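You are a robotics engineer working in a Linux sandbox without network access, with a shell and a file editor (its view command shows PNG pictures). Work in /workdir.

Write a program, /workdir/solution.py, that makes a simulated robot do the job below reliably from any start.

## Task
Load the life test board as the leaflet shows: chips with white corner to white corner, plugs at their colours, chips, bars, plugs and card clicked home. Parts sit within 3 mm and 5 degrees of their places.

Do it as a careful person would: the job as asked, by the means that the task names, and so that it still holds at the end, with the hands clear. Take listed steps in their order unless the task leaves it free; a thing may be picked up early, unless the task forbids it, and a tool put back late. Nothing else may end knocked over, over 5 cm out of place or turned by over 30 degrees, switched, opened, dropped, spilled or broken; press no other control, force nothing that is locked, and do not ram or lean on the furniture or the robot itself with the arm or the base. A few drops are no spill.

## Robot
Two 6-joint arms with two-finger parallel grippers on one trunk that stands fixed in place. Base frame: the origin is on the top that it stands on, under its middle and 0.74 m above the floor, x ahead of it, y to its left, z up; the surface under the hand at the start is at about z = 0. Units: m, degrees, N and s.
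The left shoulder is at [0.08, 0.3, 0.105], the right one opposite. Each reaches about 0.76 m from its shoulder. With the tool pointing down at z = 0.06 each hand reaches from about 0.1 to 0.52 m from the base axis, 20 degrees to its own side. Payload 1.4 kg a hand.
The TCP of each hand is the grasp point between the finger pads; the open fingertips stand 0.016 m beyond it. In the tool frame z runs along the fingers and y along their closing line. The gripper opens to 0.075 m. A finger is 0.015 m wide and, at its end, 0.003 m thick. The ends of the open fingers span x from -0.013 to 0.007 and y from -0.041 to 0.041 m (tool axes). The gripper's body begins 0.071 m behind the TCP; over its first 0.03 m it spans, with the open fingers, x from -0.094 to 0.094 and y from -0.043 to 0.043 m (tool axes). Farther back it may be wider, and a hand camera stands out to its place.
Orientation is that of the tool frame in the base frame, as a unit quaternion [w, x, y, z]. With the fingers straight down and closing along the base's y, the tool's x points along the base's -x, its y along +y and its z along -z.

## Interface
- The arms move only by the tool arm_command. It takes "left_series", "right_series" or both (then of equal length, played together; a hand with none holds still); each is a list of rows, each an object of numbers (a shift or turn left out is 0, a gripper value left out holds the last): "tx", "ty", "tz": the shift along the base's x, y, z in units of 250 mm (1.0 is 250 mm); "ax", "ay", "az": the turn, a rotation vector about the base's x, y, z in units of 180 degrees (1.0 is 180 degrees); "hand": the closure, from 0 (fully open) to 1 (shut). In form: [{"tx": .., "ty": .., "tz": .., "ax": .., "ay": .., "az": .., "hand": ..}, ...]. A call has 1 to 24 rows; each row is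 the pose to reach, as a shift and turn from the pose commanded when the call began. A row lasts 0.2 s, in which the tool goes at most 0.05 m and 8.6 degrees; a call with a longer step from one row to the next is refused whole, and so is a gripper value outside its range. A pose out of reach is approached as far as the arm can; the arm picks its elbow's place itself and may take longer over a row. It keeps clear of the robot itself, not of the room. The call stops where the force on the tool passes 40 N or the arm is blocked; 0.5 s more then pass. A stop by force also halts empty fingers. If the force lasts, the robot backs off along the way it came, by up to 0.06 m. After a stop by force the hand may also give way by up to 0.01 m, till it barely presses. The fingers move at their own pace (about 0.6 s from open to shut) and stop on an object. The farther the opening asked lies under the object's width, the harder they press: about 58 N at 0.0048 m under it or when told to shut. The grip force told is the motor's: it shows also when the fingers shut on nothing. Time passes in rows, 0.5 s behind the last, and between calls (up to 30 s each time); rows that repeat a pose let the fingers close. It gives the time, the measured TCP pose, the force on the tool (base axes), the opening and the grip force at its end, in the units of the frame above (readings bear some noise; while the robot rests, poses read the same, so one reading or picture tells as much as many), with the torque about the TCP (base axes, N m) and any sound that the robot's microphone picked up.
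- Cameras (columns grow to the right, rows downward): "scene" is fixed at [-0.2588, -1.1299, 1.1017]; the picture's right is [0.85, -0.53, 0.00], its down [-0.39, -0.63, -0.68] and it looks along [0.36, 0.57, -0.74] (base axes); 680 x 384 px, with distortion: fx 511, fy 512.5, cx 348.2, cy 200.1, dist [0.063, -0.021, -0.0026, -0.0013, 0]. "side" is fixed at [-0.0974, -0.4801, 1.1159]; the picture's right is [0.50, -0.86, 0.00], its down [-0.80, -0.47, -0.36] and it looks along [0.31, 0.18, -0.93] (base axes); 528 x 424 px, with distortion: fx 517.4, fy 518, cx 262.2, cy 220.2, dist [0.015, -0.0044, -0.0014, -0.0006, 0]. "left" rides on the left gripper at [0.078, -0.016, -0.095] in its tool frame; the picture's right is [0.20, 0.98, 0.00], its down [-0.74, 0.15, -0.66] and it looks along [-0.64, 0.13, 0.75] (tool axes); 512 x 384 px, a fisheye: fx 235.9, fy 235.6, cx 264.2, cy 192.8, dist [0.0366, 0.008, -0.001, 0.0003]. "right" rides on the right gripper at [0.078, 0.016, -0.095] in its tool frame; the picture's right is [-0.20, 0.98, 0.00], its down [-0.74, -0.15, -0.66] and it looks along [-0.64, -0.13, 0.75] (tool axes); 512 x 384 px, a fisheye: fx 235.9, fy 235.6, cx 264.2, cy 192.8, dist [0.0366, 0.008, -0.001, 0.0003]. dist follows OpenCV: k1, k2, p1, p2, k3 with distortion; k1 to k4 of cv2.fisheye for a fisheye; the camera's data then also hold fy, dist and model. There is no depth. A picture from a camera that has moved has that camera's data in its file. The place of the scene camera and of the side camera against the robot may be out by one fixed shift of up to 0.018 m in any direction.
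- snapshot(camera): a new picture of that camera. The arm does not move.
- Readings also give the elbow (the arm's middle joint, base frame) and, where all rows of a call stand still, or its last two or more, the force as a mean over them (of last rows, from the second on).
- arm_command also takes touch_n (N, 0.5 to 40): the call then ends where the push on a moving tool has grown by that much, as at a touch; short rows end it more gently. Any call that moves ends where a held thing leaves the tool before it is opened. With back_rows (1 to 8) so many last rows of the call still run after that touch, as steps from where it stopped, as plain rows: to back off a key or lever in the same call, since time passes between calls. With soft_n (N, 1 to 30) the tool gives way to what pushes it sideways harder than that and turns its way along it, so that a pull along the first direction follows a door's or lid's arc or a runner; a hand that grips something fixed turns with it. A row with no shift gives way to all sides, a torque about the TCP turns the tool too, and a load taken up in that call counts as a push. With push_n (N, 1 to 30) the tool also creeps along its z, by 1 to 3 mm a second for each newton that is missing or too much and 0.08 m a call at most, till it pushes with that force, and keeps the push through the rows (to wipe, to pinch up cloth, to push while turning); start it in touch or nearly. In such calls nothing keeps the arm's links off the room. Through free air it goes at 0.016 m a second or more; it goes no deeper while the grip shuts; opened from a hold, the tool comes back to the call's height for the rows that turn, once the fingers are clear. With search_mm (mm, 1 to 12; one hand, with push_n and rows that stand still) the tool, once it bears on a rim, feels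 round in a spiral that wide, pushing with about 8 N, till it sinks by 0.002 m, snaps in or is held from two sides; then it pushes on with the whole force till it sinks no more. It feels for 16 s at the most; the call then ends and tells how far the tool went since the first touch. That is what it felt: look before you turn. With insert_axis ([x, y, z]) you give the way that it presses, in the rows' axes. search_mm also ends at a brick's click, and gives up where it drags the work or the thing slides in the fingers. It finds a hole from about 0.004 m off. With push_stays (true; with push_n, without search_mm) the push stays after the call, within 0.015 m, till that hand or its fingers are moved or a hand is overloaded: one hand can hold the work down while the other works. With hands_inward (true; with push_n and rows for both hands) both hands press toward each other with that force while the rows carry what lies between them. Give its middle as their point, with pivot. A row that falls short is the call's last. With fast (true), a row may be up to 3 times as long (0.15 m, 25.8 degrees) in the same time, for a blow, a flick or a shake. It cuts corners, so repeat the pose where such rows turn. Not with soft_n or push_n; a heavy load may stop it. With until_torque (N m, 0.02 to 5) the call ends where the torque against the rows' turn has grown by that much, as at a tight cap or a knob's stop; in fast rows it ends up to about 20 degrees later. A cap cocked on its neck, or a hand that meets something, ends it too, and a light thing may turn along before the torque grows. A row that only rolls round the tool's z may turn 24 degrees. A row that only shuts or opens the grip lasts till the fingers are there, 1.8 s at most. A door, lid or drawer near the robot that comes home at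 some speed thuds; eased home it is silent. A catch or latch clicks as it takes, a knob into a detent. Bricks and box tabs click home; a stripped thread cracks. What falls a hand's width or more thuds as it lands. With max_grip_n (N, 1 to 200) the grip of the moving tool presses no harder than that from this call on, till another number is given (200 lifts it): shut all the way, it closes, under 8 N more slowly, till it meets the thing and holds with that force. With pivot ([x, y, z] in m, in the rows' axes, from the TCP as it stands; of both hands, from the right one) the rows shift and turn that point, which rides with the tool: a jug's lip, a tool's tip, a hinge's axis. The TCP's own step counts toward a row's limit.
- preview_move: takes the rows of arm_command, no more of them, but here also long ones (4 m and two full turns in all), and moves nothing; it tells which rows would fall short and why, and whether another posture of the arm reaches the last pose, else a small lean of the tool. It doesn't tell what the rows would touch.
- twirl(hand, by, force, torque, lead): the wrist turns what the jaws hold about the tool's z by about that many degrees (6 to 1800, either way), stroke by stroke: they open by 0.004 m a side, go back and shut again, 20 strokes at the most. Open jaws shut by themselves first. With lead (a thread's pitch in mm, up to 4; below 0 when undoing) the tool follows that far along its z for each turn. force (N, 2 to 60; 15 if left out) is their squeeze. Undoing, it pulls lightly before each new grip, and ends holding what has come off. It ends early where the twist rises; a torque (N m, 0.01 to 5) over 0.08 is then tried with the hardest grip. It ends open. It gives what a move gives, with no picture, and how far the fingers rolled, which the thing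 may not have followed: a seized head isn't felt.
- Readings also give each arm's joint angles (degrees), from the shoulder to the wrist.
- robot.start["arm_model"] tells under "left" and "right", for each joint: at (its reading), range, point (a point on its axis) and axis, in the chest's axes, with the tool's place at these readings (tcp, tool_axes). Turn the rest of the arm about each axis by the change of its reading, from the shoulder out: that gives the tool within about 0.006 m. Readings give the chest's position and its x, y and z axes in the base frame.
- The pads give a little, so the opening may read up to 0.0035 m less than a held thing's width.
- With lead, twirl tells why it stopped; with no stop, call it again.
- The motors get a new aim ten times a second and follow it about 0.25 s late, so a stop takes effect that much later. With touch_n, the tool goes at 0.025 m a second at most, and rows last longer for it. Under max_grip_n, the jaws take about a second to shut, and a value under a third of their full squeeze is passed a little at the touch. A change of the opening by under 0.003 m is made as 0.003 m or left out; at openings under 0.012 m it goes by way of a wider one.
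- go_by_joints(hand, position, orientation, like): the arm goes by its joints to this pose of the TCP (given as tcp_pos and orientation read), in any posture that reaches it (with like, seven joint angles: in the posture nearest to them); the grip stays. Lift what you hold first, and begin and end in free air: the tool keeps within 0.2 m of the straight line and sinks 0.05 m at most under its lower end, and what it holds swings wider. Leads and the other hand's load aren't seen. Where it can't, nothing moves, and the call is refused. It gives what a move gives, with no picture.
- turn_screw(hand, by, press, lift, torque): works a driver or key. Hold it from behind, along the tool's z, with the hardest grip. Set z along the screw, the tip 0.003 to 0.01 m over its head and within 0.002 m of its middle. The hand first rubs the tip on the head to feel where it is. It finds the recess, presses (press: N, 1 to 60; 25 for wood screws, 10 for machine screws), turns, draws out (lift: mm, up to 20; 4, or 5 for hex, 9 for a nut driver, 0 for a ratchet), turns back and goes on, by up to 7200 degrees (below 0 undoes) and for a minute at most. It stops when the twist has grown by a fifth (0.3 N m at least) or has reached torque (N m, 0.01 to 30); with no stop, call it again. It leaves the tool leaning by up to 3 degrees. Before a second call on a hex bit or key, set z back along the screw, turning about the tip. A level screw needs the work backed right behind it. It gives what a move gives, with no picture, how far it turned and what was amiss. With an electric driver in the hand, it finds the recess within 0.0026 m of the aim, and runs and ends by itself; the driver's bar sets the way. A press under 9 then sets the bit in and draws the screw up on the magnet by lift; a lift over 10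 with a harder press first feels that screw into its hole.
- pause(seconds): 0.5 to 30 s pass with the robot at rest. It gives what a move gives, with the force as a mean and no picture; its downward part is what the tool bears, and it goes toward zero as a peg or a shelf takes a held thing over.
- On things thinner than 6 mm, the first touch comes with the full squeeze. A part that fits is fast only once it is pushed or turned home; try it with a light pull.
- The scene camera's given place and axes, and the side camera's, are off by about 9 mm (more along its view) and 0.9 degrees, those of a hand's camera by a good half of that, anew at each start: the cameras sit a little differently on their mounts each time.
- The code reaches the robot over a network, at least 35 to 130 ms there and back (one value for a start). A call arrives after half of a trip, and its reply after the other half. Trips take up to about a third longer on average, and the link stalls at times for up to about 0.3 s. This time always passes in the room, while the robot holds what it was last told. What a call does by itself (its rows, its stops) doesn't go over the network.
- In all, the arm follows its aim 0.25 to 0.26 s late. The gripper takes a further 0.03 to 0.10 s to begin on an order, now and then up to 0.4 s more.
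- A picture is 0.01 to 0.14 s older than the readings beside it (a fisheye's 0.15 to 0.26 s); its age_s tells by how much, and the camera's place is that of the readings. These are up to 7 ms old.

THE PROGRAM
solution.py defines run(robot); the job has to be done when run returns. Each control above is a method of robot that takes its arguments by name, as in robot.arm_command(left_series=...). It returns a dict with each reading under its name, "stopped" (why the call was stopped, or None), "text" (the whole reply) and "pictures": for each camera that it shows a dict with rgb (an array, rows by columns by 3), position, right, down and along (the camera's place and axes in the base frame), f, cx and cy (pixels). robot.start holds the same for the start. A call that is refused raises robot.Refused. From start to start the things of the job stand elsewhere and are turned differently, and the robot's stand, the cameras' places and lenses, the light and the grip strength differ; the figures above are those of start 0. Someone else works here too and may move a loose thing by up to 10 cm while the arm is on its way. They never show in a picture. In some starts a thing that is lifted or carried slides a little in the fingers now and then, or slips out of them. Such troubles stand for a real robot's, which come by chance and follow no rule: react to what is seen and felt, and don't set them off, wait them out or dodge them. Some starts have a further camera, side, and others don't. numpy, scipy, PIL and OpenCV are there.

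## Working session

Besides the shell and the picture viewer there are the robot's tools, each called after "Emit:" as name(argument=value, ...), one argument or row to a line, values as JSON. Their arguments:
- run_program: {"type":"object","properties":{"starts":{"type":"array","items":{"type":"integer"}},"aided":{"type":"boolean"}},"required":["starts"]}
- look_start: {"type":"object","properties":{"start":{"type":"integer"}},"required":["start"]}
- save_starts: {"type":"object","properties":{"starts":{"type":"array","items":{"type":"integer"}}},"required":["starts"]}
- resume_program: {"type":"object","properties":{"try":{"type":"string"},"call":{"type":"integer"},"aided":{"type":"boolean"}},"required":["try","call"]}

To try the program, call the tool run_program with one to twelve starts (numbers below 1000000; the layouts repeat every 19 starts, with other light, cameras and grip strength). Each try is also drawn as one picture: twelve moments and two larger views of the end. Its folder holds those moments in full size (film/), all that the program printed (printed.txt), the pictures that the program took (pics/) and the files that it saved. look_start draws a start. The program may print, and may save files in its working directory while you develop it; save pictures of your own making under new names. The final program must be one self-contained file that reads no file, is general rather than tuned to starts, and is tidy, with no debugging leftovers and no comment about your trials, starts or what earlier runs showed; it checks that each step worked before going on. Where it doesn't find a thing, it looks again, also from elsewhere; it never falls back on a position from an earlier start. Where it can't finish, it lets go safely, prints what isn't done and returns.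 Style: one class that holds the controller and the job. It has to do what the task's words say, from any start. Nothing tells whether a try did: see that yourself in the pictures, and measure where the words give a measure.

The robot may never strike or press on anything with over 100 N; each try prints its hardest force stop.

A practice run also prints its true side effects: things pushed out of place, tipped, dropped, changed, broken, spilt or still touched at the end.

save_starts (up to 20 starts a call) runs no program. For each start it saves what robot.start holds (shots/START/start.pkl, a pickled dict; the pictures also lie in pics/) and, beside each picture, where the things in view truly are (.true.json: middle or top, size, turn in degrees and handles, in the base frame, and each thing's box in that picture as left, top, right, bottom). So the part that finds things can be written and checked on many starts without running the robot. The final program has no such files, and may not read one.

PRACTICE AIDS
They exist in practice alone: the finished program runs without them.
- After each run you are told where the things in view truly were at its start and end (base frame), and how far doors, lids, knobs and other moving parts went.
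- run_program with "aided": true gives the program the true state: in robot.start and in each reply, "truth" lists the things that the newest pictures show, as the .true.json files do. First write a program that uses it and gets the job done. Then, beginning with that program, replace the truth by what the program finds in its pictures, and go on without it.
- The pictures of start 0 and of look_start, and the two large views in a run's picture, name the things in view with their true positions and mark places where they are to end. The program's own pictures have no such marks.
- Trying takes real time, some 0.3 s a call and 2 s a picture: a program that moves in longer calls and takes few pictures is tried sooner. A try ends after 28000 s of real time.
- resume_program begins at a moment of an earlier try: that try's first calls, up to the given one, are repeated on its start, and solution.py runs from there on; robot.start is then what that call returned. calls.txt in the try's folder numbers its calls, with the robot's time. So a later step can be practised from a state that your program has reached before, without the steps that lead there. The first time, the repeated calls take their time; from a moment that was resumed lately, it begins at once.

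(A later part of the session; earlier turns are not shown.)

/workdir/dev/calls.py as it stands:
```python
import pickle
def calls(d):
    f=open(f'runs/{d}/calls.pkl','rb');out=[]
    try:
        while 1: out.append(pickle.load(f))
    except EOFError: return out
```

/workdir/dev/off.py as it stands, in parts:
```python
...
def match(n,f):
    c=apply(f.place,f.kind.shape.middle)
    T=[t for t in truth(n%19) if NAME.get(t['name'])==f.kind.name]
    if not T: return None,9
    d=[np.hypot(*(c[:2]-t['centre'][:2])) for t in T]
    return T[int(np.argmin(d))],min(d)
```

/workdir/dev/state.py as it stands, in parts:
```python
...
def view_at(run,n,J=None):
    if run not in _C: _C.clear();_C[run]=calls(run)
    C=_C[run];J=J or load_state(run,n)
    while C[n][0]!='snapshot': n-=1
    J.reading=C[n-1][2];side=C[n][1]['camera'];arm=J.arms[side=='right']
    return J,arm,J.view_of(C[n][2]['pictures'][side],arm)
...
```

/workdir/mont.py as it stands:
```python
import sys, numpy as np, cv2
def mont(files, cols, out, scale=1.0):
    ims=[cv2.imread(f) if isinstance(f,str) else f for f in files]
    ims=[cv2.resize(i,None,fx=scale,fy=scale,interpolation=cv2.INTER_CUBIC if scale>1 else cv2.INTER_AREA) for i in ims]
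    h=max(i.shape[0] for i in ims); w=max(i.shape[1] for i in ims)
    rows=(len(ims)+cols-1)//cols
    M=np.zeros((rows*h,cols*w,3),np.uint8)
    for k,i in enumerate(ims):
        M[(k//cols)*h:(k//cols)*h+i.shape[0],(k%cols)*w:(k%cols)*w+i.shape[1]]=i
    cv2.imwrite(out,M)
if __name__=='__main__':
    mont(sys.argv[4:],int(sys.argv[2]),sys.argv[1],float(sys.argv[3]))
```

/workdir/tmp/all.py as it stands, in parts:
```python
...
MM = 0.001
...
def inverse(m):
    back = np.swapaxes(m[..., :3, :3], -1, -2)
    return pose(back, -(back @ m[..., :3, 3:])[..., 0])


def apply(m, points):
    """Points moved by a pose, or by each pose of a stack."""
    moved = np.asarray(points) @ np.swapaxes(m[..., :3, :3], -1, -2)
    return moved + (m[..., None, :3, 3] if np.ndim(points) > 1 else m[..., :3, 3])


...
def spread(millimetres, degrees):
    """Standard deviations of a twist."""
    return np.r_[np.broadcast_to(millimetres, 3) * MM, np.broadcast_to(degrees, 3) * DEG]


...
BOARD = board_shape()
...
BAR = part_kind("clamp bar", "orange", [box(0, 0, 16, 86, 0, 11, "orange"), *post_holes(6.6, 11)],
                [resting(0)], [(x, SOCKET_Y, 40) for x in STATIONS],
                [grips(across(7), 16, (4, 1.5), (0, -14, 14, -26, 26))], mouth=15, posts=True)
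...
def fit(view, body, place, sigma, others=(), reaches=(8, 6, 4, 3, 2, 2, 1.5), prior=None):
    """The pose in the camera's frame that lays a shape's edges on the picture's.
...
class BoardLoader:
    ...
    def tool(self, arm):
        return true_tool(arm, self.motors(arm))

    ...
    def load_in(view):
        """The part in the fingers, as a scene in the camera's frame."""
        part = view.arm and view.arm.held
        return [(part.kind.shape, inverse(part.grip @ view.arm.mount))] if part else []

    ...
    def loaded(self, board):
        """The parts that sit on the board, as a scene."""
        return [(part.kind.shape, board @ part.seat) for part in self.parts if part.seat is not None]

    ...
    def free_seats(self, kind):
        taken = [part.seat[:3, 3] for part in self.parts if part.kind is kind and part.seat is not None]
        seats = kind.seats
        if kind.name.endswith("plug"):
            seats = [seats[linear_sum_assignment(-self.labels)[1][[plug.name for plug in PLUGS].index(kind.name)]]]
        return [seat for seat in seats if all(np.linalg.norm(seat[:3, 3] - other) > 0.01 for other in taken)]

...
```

View /workdir/tmp/o.png

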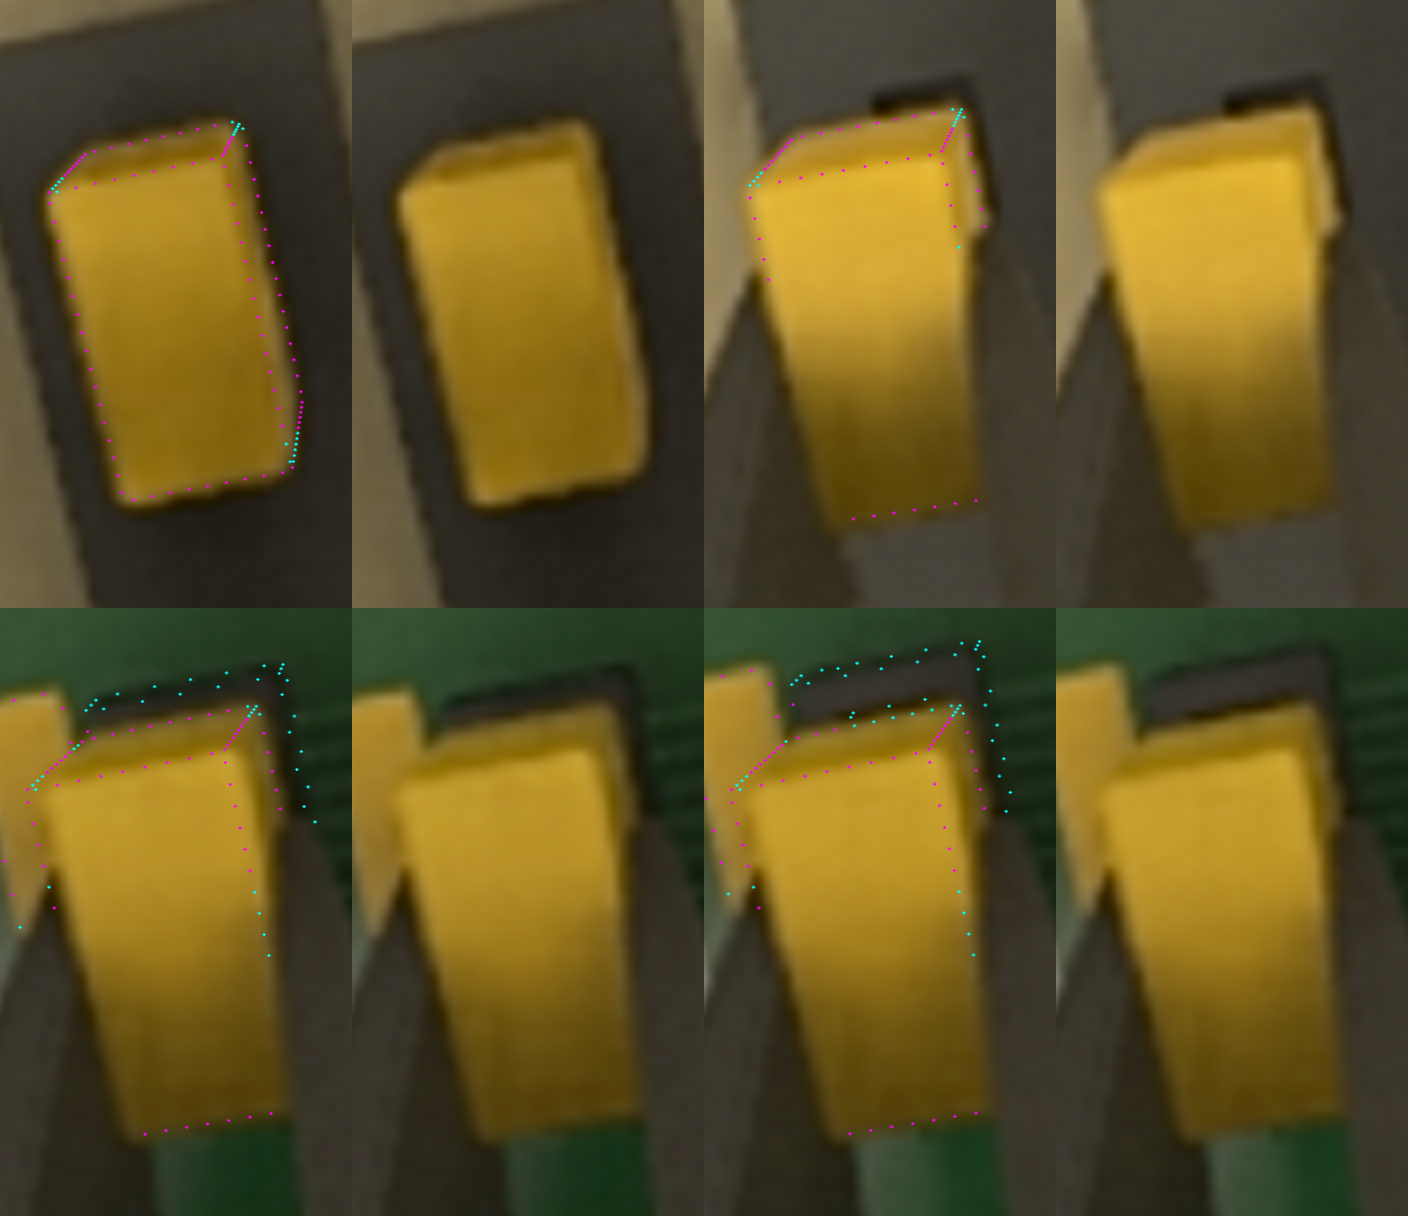

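```bash
cd /workdir; for r in runs/01[89]_*; do grep -E "plan (white|yellow|red).*held.*seat|touch_down (white|yellow|red)" $r/trace.txt | sed -E 's/^#([0-9]+) t[0-9]+ plan (\w+).*held (w[0-9]+) tilt ([0-9>]+).*/\n\2 \3 \4:/; s/^#[0-9]+ t[0-9]+ touch_down \w+ pl?u?g? (RIM|\[[^]]*\]) \[([^ ]+ [^ ]+ [^ ]+).*/ (\2)/' | tr -d '\n' | sed -E 's/(white|yellow|red) w/\n&/g' | cut -c1-200; echo " <$r"; done
```

```text
white w26 1>1: (2.9 3.7 -1.6) (0.3 -1.3 -1.9) (1.1 2. 0.7) (0.3 -1.1 -2.2)
yellow w14 8>8: (2.3 3.7 0.4) (-2.5 -2. -0.3) (0.9 -0.4 -3.4)
red w14 14>14: (2.5 3.2 -1.) (-0.1 -0.1 -2.5)
 <runs/018_start19

white w14 1>1: (2.4 1.4 -1.9) (-1.1 0.2 -2.4)
yellow w14 7>7: (4.6 2.5 -0.7) (-1. 0.2 -2.9)
red w14 14>14: (3.2 3.7 -0.3) (1.3 -0.4 -0.9) (-0.6 -0. -3.2)
 <runs/018_start20

white w14 1>1: (3.2 2.3 -1.2) (-1.7 0. -2.8)
yellow w14 7>7: (3.9 4.1 -1.8) (-1.4 -0.6 -0.3) (0.6 -0.1 -2.6)
 <runs/018_start22

white w26 3>3: (3.6 3.2 -4.5) (0.7 -0.7 -0.8) (0.7 -0.6 -0.7) (0.4 1.6 1.9) (-0. 1.1 1.4) (-0.1 1.2 -0.8) (0.7 -0.5 -3.3)
yellow w14 8>8: (4. 4.1 -1.7) (-1.6 -0.7 0.4) (0.4 -0.1 -2.1)
red w14 8>8: (2.5 2.5 -0.9) (1. -0.3 -2.8)
 <runs/019_start38

white w26 1>1: (3.4 3.9 -1.9) (0.2 -0.1 -1.6) (1.6 2.6 1.4) (0.2 2. 0.6) (-0. -1.3 -4.)
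yellow w14 8>8: (3.2 2.8 -1.2) (-1.2 -0.1 -3.8)
red w14 8>8: (2.9 1.8 -0.8) (0.7 0. -2.8)
 <runs/019_start41

white w26 10>10: (2.1 1.7 -0.6) (-2. -0.7 -0.6) (0.1 0.2 -0.7) (-0.4 -1.6 -2.8)
yellow w26 5>5: (2.5 2.3 -0.2) (2. -0.5 -0.) (0.3 0.4 -2.1)
red w26 7>7: (1.5 2.8 -0.2) (-0.1 -0.3 -2.3)
 <runs/019_start43

white w26 2>2: (3.3 4.2 -2.2) (0.1 -0.8 0.5) (-1.6 -0.5 0.2) (-0.3 1.5 -4.4)
yellow w14 21>21: (3.9 2.1 -2.6) (0.1 0.1 -2.3)
yellow w14 20>20: (3.2 3.8 -2.4) (0.1 -0.2 -1.1) (-0.4 -0.1 -0.1) (-1.1 1.1 -0.7) (0. 0.1 -1.1) (0.1 -0. -1.7) (0.8 0.8 -0.5) (-0.2 -1.6 -0.5) (0.1 -0. -1.1) (0.1 -0.1 -1.3) (-0.2 -0.1 -0.9) (0.1 -0. 
yellow w14 20>20:
yellow w14 21>21: (21. 1.5 1.4) (-1. 0.5 -3.9)
 <runs/019_start45

white w14 14>14: (2.8 4. -1.9) (-0.2 -0. -2.5)
 <runs/019_start48
 <runs/019_start49
```

```bash
cd /workdir; cat > tmp/v7.py <<'E'
exec(open('pre.py').read()); exec(open('dev/state.py').read())
import re
for run in sys.argv[1:]:
  print(run)
  for l in open(f'runs/{run}/trace.txt'):
    m=re.match(r'#(\d+) t\d+ touch_down (white) pl? (.*)',l)
    if m:
        n=int(m[1]);J,arm,v=view_at(run,n)
        part=arm.held
        b=inverse(v.place)@J.board
        b=fit(v,BOARD,b,spread(10,2),J.loaded(b)+J.load_in(v),(10,8,6,4,3,2,2,1.5)).place
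        seat=J.free_seats(part.kind)[0]
        print(n,m[3],'tip',((inverse(arm.mount@b@seat)@np.array([0.001,0,.016,1]))[:3]/MM).round(1),'z %.1f'%(J.tool(arm)[2,3]/MM),J.reading[arm.side+'_mean force'][2])
E
python tmp/v7.py 019_start38 019_start41 019_start45 019_start43
```

```text
019_start38
507 RIM [3.6 3.2 -4.5 4.3 0.3 0.2] tip [-4.  -4.4 18.9] z 53.2 7.4
515 [0. 0.] [0.7 -0.7 -0.8 -0.4 0.1 -0.3] tip [-0.3  1.5 16.7] z 50.4 5.69
523 [-0.4 0.3] [0.7 -0.6 -0.7 -0.4 0.1 -0.4] tip [-0.4  1.5 16.6] z 50.7 5.9
531 [-0.7 0.6] [0.4 1.6 1.9 0.1 0.2 -0.3] tip [-0.1 -0.5 19.1] z 52.7 11.38
539 [-0.9 -0.2] [-0. 1.1 1.4 0.5 0.2 -0.2] tip [ 0.3 -0.  18.8] z 52.7 9.91
547 [-0.9 -0.7] [-0.1 1.2 -0.8 4.6 -0.5 0.1] tip [ 0.5 -0.2 19. ] z 52.7 12.63
555 [-0.9 -1.] [0.7 -0.5 -3.3 4. -0.2 -0.3] tip [-0.3  1.5 16.3] z 50.3 7.03
019_start41
481 RIM [3.4 3.9 -1.9 -0.1 -0.3 -0.3] tip [-3.6 -6.4 23.6] z 56.9 7.69
489 [0. 0.] [0.2 -0.1 -1.6 2.6 0.5 -0.5] tip [-0.2  0.5 20.8] z 54.5 7.93
497 [-0.1 0.2] [1.6 2.6 1.4 3.5 -0.2 -0.1] tip [-1.2 -1.6 23.4] z 57.0 10.51
505 [-0.9 -0.8] [0.2 2. 0.6 0.7 0.1 -0.3] tip [-0.1 -2.6 23.6] z 57.0 10.47
513 [-1. -1.8] [-0. -1.3 -4. 3.8 -0.6 -0.1] tip [ 0.1  0.7 21. ] z 54.6 6.5
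019_start45
480 RIM [3.3 4.2 -2.2 0.2 -0.5 0.1] tip [ 2.9  2.  19.5] z 52.8 9.04
488 [0. 0.] [0.1 -0.8 0.5 0.1 -0.3 -0.3] tip [ 0.2 -1.2 19.3] z 52.4 8.45
496 [-0. 0.4] [-1.6 -0.5 0.2 -0.4 0.1 0.1] tip [-1.5 -0.9 19.2] z 52.6 9.76
504 [0.8 0.6] [-0.3 1.5 -4.4 -4. 0.4 0.1] tip [-0.   0.9 17.1] z 50.4 5.9
019_start43
893 RIM [2.1 1.7 -0.6 -1.1 -0.2 -0.1] tip [ 2.2 -0.5 19.7] z 52.4 4.44
901 [0. 0.] [-2. -0.7 -0.6 -0.2 0.4 0.] tip [-1.7 -3.1 19.7] z 52.3 6.69
909 [1. 0.3] [0.1 0.2 -0.7 0.4 0.1 -0.4] tip [ 0.3 -2.5 19.5] z 52.0 7.78
917 [1. 0.3] [-0.4 -1.6 -2.8 -0.1 0.2 -0.2] tip [-0.1 -4.  17.5] z 50.1 4.64
```

```bash
cd /workdir; sed -n '550,562p' runs/019_start45/calls.txt | cut -c1-120; cat > solution.py <<'E'
def run(robot):
    r=robot.start
    print(r['right_joint angles'],r['right_wrist_force'],r['right_ft_torque'])
    for c in ('scene','side','right'):
        try: robot.snapshot(camera=c)
        except Exception as e: print(e)
E
```

```text
550 649.5 s arm_command
551 650.6 s pause
552 650.7 s snapshot
553 652.6 s arm_command
554 654.2 s arm_command
555 655.6 s arm_command
556 657.0 s arm_command
557 658.3 s arm_command
558 662.9 s arm_command
559 664.2 s pause
560 664.3 s snapshot
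561 665.8 s arm_command
562 667.3 s arm_command
```

Emit:
resume_program(
  try="019_start45",
  call=557,
)

```text
start 45: the program ran to its end; ended at 659 s after 3 calls; force stops 0; side effects: lt load1 is still touched; lt clamp1 is still touched; picture: runs/020_start45/film.png
truly, at the start (base frame, m): heat sink middle [0.205, 0.159, 0.013], turned -116.0 degrees; heat sink middle [0.385, -0.303, 0.013], turned -175.0 degrees; heat sink middle [0.368, -0.108, 0.013], turned -59.0 degrees; ceramic chip middle [0.239, 0.025, 0.017], turned -99.0 degrees; clamp bar middle [0.365, -0.665, 0.006], turned -178.0 degrees; red load plug middle [0.307, -0.679, 0.007], turned -175.0 degrees; ceramic chip middle [0.228, -0.049, 0.017], turned -99.0 degrees; clamp bar middle [0.25, -0.586, 0.006], turned 53.0 degrees; yellow load plug middle [0.086, -0.566, 0.018], turned -88.0 degrees; ceramic chip middle [0.217, -0.123, 0.017], turned -99.0 degrees; clamp bar middle [0.251, -0.678, 0.006], turned -172.0 degrees; white load plug middle [0.037, -0.587, 0.007], turned 174.0 degrees; pattern card middle [0.381, -0.533, 0.032], turned -107.0 degrees; board leaflet middle [0.562, -0.448, 0.133], turned -83.0 degrees; card block middle [0.382, -0.532, 0.007], turned -107.0 degrees; chip stand middle [0.228, -0.049, 0.006], turned -99.0 degrees
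truly, at the end (base frame, m): heat sink middle [0.256, -0.351, 0.045], turned -90.0 degrees; heat sink middle [0.256, -0.27, 0.045], turned -90.0 degrees; heat sink middle [0.256, -0.43, 0.045], turned -90.0 degrees; clamp bar middle [0.256, -0.27, 0.064], turned -90.0 degrees; red load plug middle [0.307, -0.679, 0.007], turned -175.0 degrees; clamp bar middle [0.256, -0.43, 0.064], turned 90.0 degrees; yellow load plug middle [0.189, -0.35, 0.037], turned -90.0 degrees; ceramic chip middle [0.256, -0.43, 0.028], turned -90.0 degrees; clamp bar middle [0.256, -0.35, 0.064], turned -90.0 degrees; white load plug middle [0.189, -0.43, 0.032], turned -90.0 degrees; pattern card middle [0.381, -0.533, 0.032], turned -107.0 degrees; card block middle [0.382, -0.532, 0.007], turned -107.0 degrees; plug carrier middle [0.088, -0.619, 0.005], turned -88.0 degrees; chip stand middle [0.228, -0.049, 0.006], turned -99.0 degrees; board leaflet middle [0.562, -0.448, 0.133], turned -83.0 degrees
[-54.2, -9.9, 0.0, 136.1, 64.7, 78.0, 28.5] [-1.8, 5.6, 28.7] [-0.81, -0.64, -0.35]
```

```bash
cd /workdir; ls runs/020_start45/pics runs/020_start45/film; python - <<'E'
import cv2,glob,numpy as np
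ims=[]
for f in sorted(glob.glob('runs/020_start45/pics/*.png'))[-3:]:
    im=cv2.imread(f);print(f,im.shape)
E
```

```text
runs/020_start45/film:
00_0s.png
01_38s.png
02_60s.png
03_101s.png
04_127s.png
05_178s.png
06_223s.png
07_311s.png
08_384s.png
09_530s.png
10_619s.png
11_659s.png

runs/020_start45/pics:
609_scene.json
609_scene.png
610_side.json
610_side.png
611_right.json
611_right.png
runs/020_start45/pics/609_scene.png (384, 680, 3)
runs/020_start45/pics/610_side.png (424, 528, 3)
runs/020_start45/pics/611_right.png (384, 512, 3)
```

View /workdir/runs/020_start45/film.png

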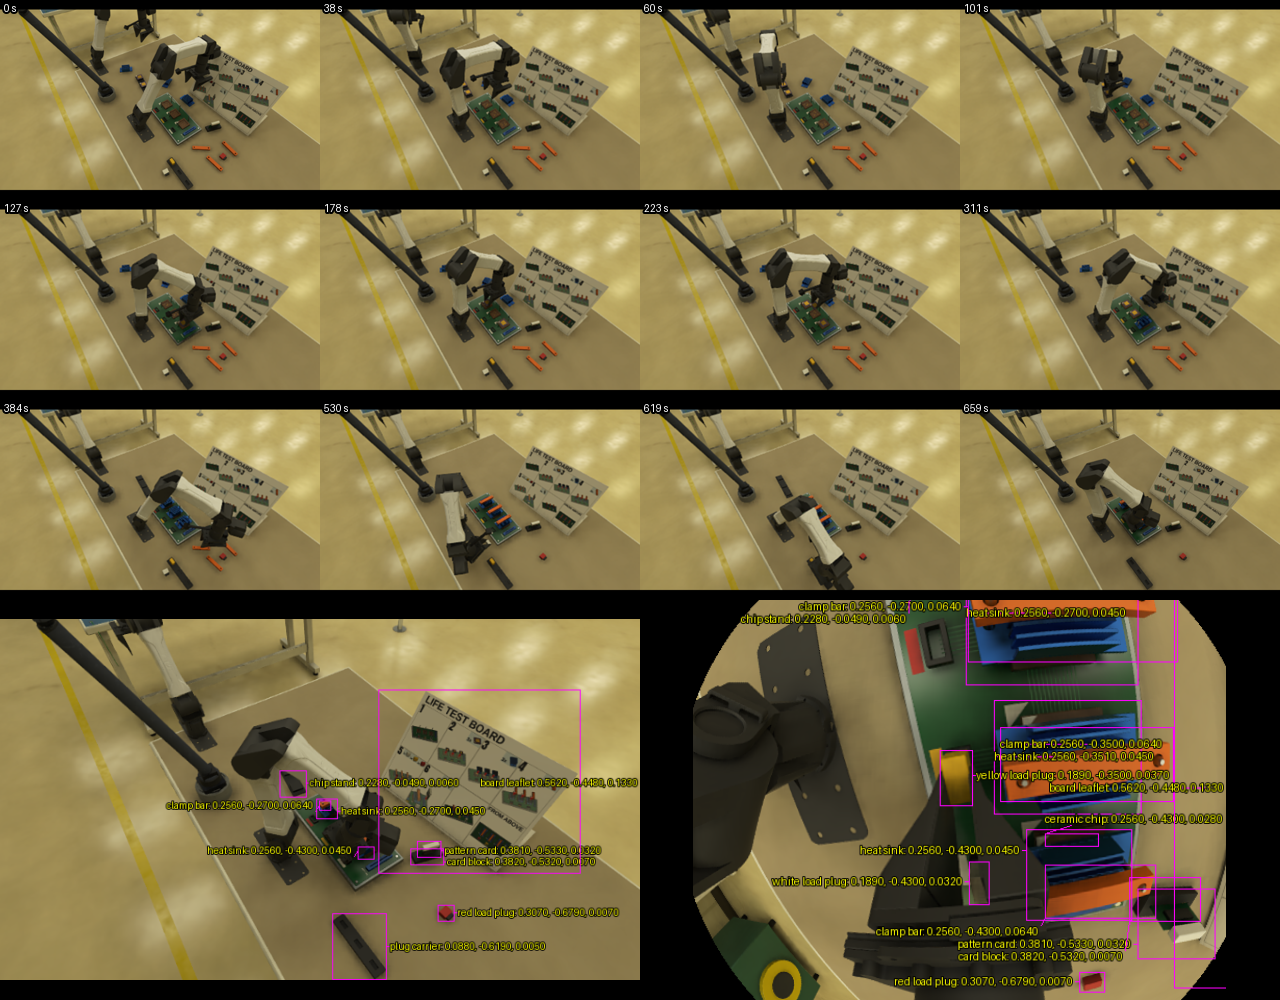

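```bash
cd /workdir; cat > tmp/v9.py <<'E'
exec(open('pre.py').read()); exec(open('dev/state.py').read())
run='019_start45'
for n in (549,552,560,631,639,695,854,857,865):
    J,arm,v=view_at(run,n)
    b=inverse(v.place)@J.board
    b=fit(v,BOARD,b,spread(10,2),J.loaded(b)+J.load_in(v),(10,8,6,4,3,2,2,1.5)).place
    T=arm.mount@b
    print(n,'bar2 corners',(apply(T@BAR.seats[2],np.array([[-8,-43,11],[8,-43,11]])*MM)/MM).round(1).tolist(),'bar1',(apply(T@BAR.seats[1],np.array([[-8,-43,11],[8,-43,11]])*MM)/MM).round(1).tolist())
E
python tmp/v9.py; python - <<'E'
import cv2
im=cv2.imread('/workdir/runs/020_start45/pics/611_right.png');im=(255*(im/255.)**.6).astype('uint8')
s=cv2.imread('/workdir/runs/020_start45/pics/609_scene.png');s=(255*(s/255.)**.6).astype('uint8')
import numpy as np
cv2.imwrite('/workdir/tmp/o.png',np.hstack([cv2.resize(im[100:384,130:430],None,fx=2.5,fy=2.5,interpolation=cv2.INTER_CUBIC),cv2.resize(s[150:292,320:440],None,fx=5,fy=5,interpolation=cv2.INTER_CUBIC)]))
E
```

```text
549 bar2 corners [[-56.5, 23.5, -35.2], [-71.5, 23.4, -40.9]] bar1 [[18.2, 24.0, -6.6], [3.2, 23.9, -12.3]]
552 bar2 corners [[-56.3, 23.8, -35.6], [-71.2, 23.7, -41.4]] bar1 [[18.4, 24.1, -6.9], [3.5, 24.1, -12.7]]
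560 bar2 corners [[-56.1, 24.1, -36.1], [-71.1, 24.0, -41.8]] bar1 [[18.6, 24.5, -7.6], [3.7, 24.4, -13.3]]
631 bar2 corners [[-56.1, 23.8, -36.1], [-71.1, 23.8, -41.8]] bar1 [[18.7, 23.9, -7.6], [3.7, 23.9, -13.3]]
639 bar2 corners [[-56.0, 23.6, -36.0], [-70.9, 23.5, -41.9]] bar1 [[18.4, 23.9, -6.6], [3.5, 23.8, -12.5]]
695 bar2 corners [[-56.2, 24.0, -36.2], [-71.2, 23.9, -41.8]] bar1 [[18.6, 24.2, -7.7], [3.6, 24.2, -13.4]]
854 bar2 corners [[-64.1, 26.3, -24.1], [-79.5, 26.9, -28.4]] bar1 [[13.0, 23.5, -2.8], [-2.4, 24.0, -7.1]]
857 bar2 corners [[-65.4, 27.2, -22.4], [-80.9, 27.9, -26.3]] bar1 [[12.1, 23.7, -2.9], [-3.4, 24.4, -6.8]]
865 bar2 corners [[-62.9, 27.0, -23.9], [-78.4, 27.7, -27.7]] bar1 [[14.7, 23.5, -4.8], [-0.8, 24.2, -8.6]]
```

View /workdir/tmp/o.png

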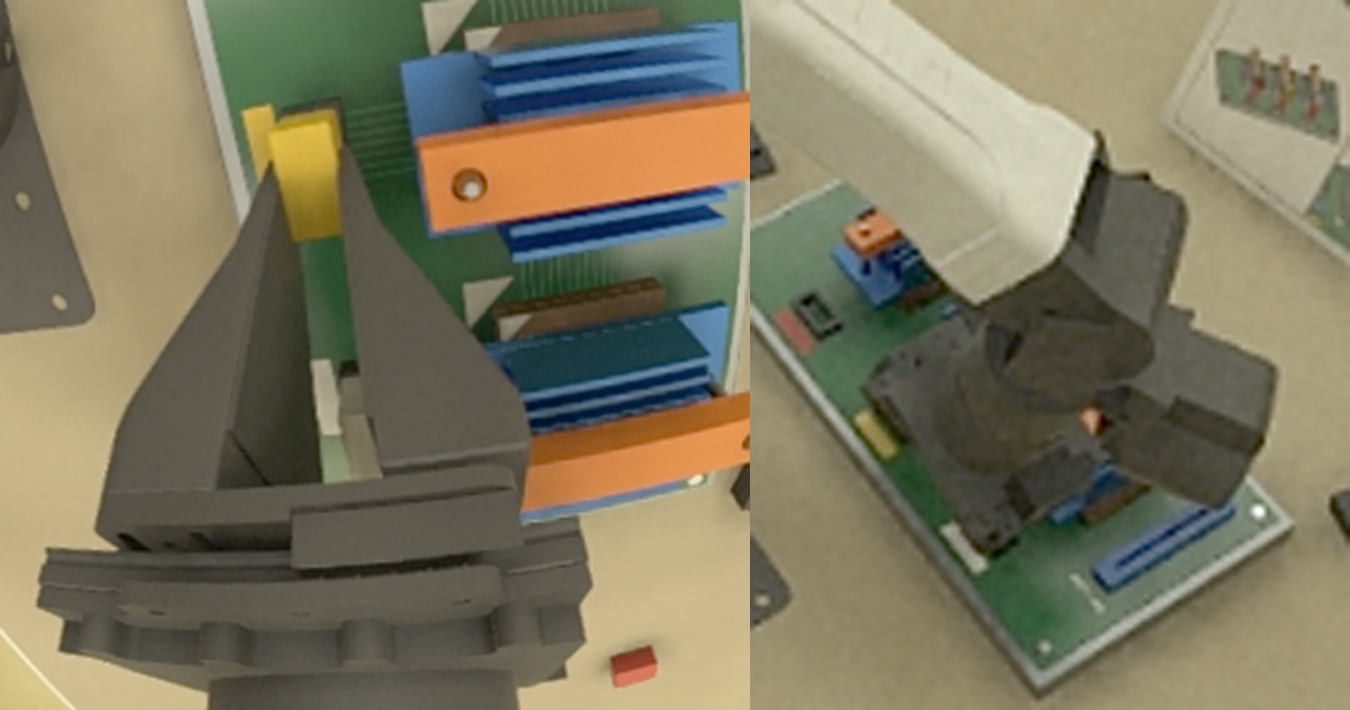

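```bash
cd /workdir; cat > tmp/v7.py <<'E'
exec(open('pre.py').read()); exec(open('dev/state.py').read())
import re
for run in sys.argv[2:]:
  print('\n'+run,end='')
  for l in open(f'runs/{run}/trace.txt'):
    m=re.match(r'#(\d+) t\d+ touch_down ('+sys.argv[1]+r') ?p?l? (RIM|\[.*?\]) \[(.*)\]',l)
    if m:
        n=int(m[1]);J,arm,v=view_at(run,n)
        part=arm.held
        b=inverse(v.place)@J.board
        b=fit(v,BOARD,b,spread(10,2),J.loaded(b)+J.load_in(v),(10,8,6,4,3,2,2,1.5)).place
        seat=min(part.kind.seats,key=lambda s:np.linalg.norm((arm.mount@b@s)[:3,3]))
        tip=(inverse(arm.mount@b@seat)@np.array([0.001,0,.016,1]))[:3]/MM;z=J.tool(arm)[2,3]/MM
        if m[3]=='RIM': t0,z0=tip[2],z;print('\n',n,end=' ')
        print('(%s %s %s|%.1f %.1f %.0fN)'%(*m[4].split()[:3],tip[2]-t0,z-z0,J.reading[arm.side+'_mean force'][2]),end='')
E
python tmp/v7.py 'chip|pattern ' 019_start38 019_start41 019_start43 019_start45 019_start48 019_start49
```

```text
019_start38
 97 (3.2 0.7 0.1|0.0 0.0 6N)(0.2 -0.5 -2.1|-2.4 -2.3 4N)
 145 (3.8 1.8 0.9|0.0 0.0 6N)(0.3 0.7 -3.|-2.9 -2.7 4N)
 194 (4.4 2.8 0.6|0.0 0.0 6N)(-0.1 -0.1 -2.6|-2.6 -2.5 2N)
019_start41
 96 (3.7 4.2 0.9|0.0 0.0 8N)(0.1 -1.9 -0.3|-0.2 -0.3 6N)(0.1 0.2 -2.9|-3.1 -3.0 3N)
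 152 (2.9 4.4 0.2|0.0 0.0 8N)(1.5 -0.7 -0.4|-0.6 -0.6 6N)(-0.2 -0.5 -2.3|-2.9 -2.8 4N)
 209 (3.1 3.4 0.5|0.0 0.0 7N)(0.9 -1.9 -0.|-0.2 -0.3 7N)(-0.2 0.1 -2.7|-3.2 -3.0 6N)
019_start43
 90 (4. 4. 0.5|0.0 0.0 6N)(1.1 1.5 -0.3|-0.0 -0.2 3N)(-1.6 -0.4 -0.5|0.1 -0.2 3N)(-1.7 -0.5 -0.6|0.0 -0.3 3N)(0.1 -0.3 -1.9|-1.8 -1.8 0N)
 211 (2.6 1.5 0.9|0.0 0.0 6N)(0.5 2.3 -0.5|-0.2 -0.2 6N)(-1.4 0.6 -0.3|-0.2 -0.3 4N)(-0.1 -0.4 -3.3|-2.8 -2.7 3N)
 275 (4.1 2.8 1.6|0.0 0.0 6N)(1.1 1.2 -0.7|-0.3 -0.1 4N)(-2.2 -0.1 -1.2|-0.5 -0.5 4N)
 325 (2.3 1.9 1.8|0.0 0.0 6N)(1.3 0.4 -0.9|-0.7 -0.7 6N)(-0.9 1.4 -1.5|-0.4 -0.3 8N)
 389 (2.3 2.8 0.3|0.0 0.0 6N)(0.2 -1.3 -3.3|-3.1 -2.7 2N)
019_start45
 96 (3.1 2.2 1.|0.0 0.0 5N)(0. -0.1 -2.9|-2.9 -2.3 3N)
 144 (2.8 2.6 0.2|0.0 0.0 7N)(0.5 0.6 -3.4|-2.9 -2.4 2N)
 193 (2.8 4.2 0.|0.0 0.0 6N)(-0.5 0.2 -2.8|-2.9 -2.2 3N)
019_start48
 153 (4.1 3.9 0.9|0.0 0.0 5N)(0.4 1. -3.7|-2.9 -2.6 3N)
 268 (2.1 2.5 0.7|0.0 0.0 6N)(-0.3 -0.3 -2.3|-2.7 -2.5 3N)
 316 (1.8 3.5 0.4|0.0 0.0 7N)(-0.2 0.5 -2.6|-2.6 -2.6 3N)
019_start49
 96 (4.4 1.5 0.2|0.0 0.0 4N)(-0. -1.3 -1.1|-0.4 -0.7 3N)(-0.1 0.8 -3.3|-2.6 -2.6 5N)
 153 (3.2 2.6 0.1|0.0 0.0 7N)(-0.3 -1. -1.1|-0.6 -0.8 5N)
 209 (2.4 1.4 0.1|0.0 0.0 6N)(-0.8 -1.6 -0.9|-0.3 -0.4 6N)(-0.1 0.4 -3.2|-2.6 -2.4 3N)
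 313 (6.2 3.8 0.2|0.0 0.0 2N)(0.5 -0.1 -2.9|-2.8 -2.8 3N)
```

```bash
cd /workdir; cat dev/ed.py; cat tmp/t15.py; ls shots | tr '\n' ' '
```

```text
def sub(p,*pairs):
    p='/workdir/src/'+[f for f in __import__('os').listdir('/workdir/src') if f.startswith(p)][0]
    s=open(p).read()
    for a,b in zip(pairs[::2],pairs[1::2]):
        assert s.count(a)==1,(p,a,s.count(a))
        s=s.replace(a,b)
    open(p,'w').write(s)
def between(p,a,b,new):
    p='/workdir/src/'+[f for f in __import__('os').listdir('/workdir/src') if f.startswith(p)][0]
    s=open(p).read();i=s.index(a);j=s.index(b,i) if b else len(s)
    open(p,'w').write(s[:i]+new+s[j:])
exec(open("dev/off.py").read())
K={k.name:k for k in KINDS}
BO={5:(.36,.276,45),6:(.24,-.05,-90),12:(.24,-.05,-90),10:(.24,-.2,-90),13:(.24,-.2,-90),11:(.2,.2,-90),14:(.2,.2,-90),15:(.2,.2,-90)}
LF={5:(.218,.593,24),12:(.523,.053,-89),13:(.538,-.077,-92)}
def world(s):
    S=pickle.load(open(f'shots/{s}/start.pkl','rb'));J=BoardLoader(Fake(S))
    x,y,a=BO.get(s,(.24,-.35,-90));J.board=shift(x,y)@turn('z',a)
    J.ground[:]=FREE;J.labels=np.eye(3)[::-1];pts=[]
    if s in LF: J.leaflet=shift(*LF[s][:2])@turn('z',LF[s][2])
    for t in truth(s):
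        P=shift(*t['centre'][:2])@turn('z',t['yaw'])
        if 'leaf' in t['name']: J.leaflet=P;continue
        pts.append(t['centre'])
        if t['name'] in NAME:
            k=K[NAME[t['name']]];rest=k.rests[0] if 'plug' not in k.name else k.rests[0]@shift(z=.004) if t['tilt'] else k.rests[2]
            J.parts.append(Record(kind=k,place=P@rest,seat=None))
        else:
            g=paint_cells(np.zeros(MAP_SIZE,np.uint8),apply(P,box(0,0,*np.array(t['size'][:2])*1000,0,1,'dark').corners),1);J.ground[g>0]=HOLDER
    J.work_area=np.r_[pts,apply(J.board,BOARD.corners),list(SHOULDERS.values())]
    for a in J.arms:
        sw=(90 if a.side=='left' else -90) if not(s==5 and a.side=='left') else 10
        a.parking=motors_for(a,hand_pose(ring_point(a.side,sw,.38 if sw!=10 else .19,.155),sw))[0]
    return J
def tilt(T): return round(np.arccos(np.clip(-T[2,2],-1,1))/DEG)
if __name__=='__main__':
  for s in map(int,sys.argv[1:]):
    J=world(s);t0=time.time();out=[]
    for k in KINDS:
        seats=list(k.seats) if 'plug' not in k.name else [k.seats[['red','yellow','white'].index(k.paint)]]
        for p in [p for p in J.parts if p.kind is k]:
            txt=k.name[:2]+':'
            for step in range(5):
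                m=J.plan(p)
                if not np.isfinite(m.price): txt+='FAIL';break
                txt+=f"{m.arm.side[0].upper()}{tilt(p.place@m.grip)}{"s" if apart(m.start,m.grip)[1]>5 else ""}>{tilt(m.place@m.grip)}"+(f"({m.price:.0f})" if step==0 else '')
                p.place=m.place
                if m.seat is not None:
                    p.seat=m.seat;seats=[x for x in seats if np.abs(x-m.seat)[:3,3].max()>.01];break
            out.append(txt)
    print(s,' '.join(out),f'[{time.time()-t0:.0f}s]',flush=True)
0 1 10 11 12 13 14 15 16 17 18 2 3 4 5 6 7 8 9 
```

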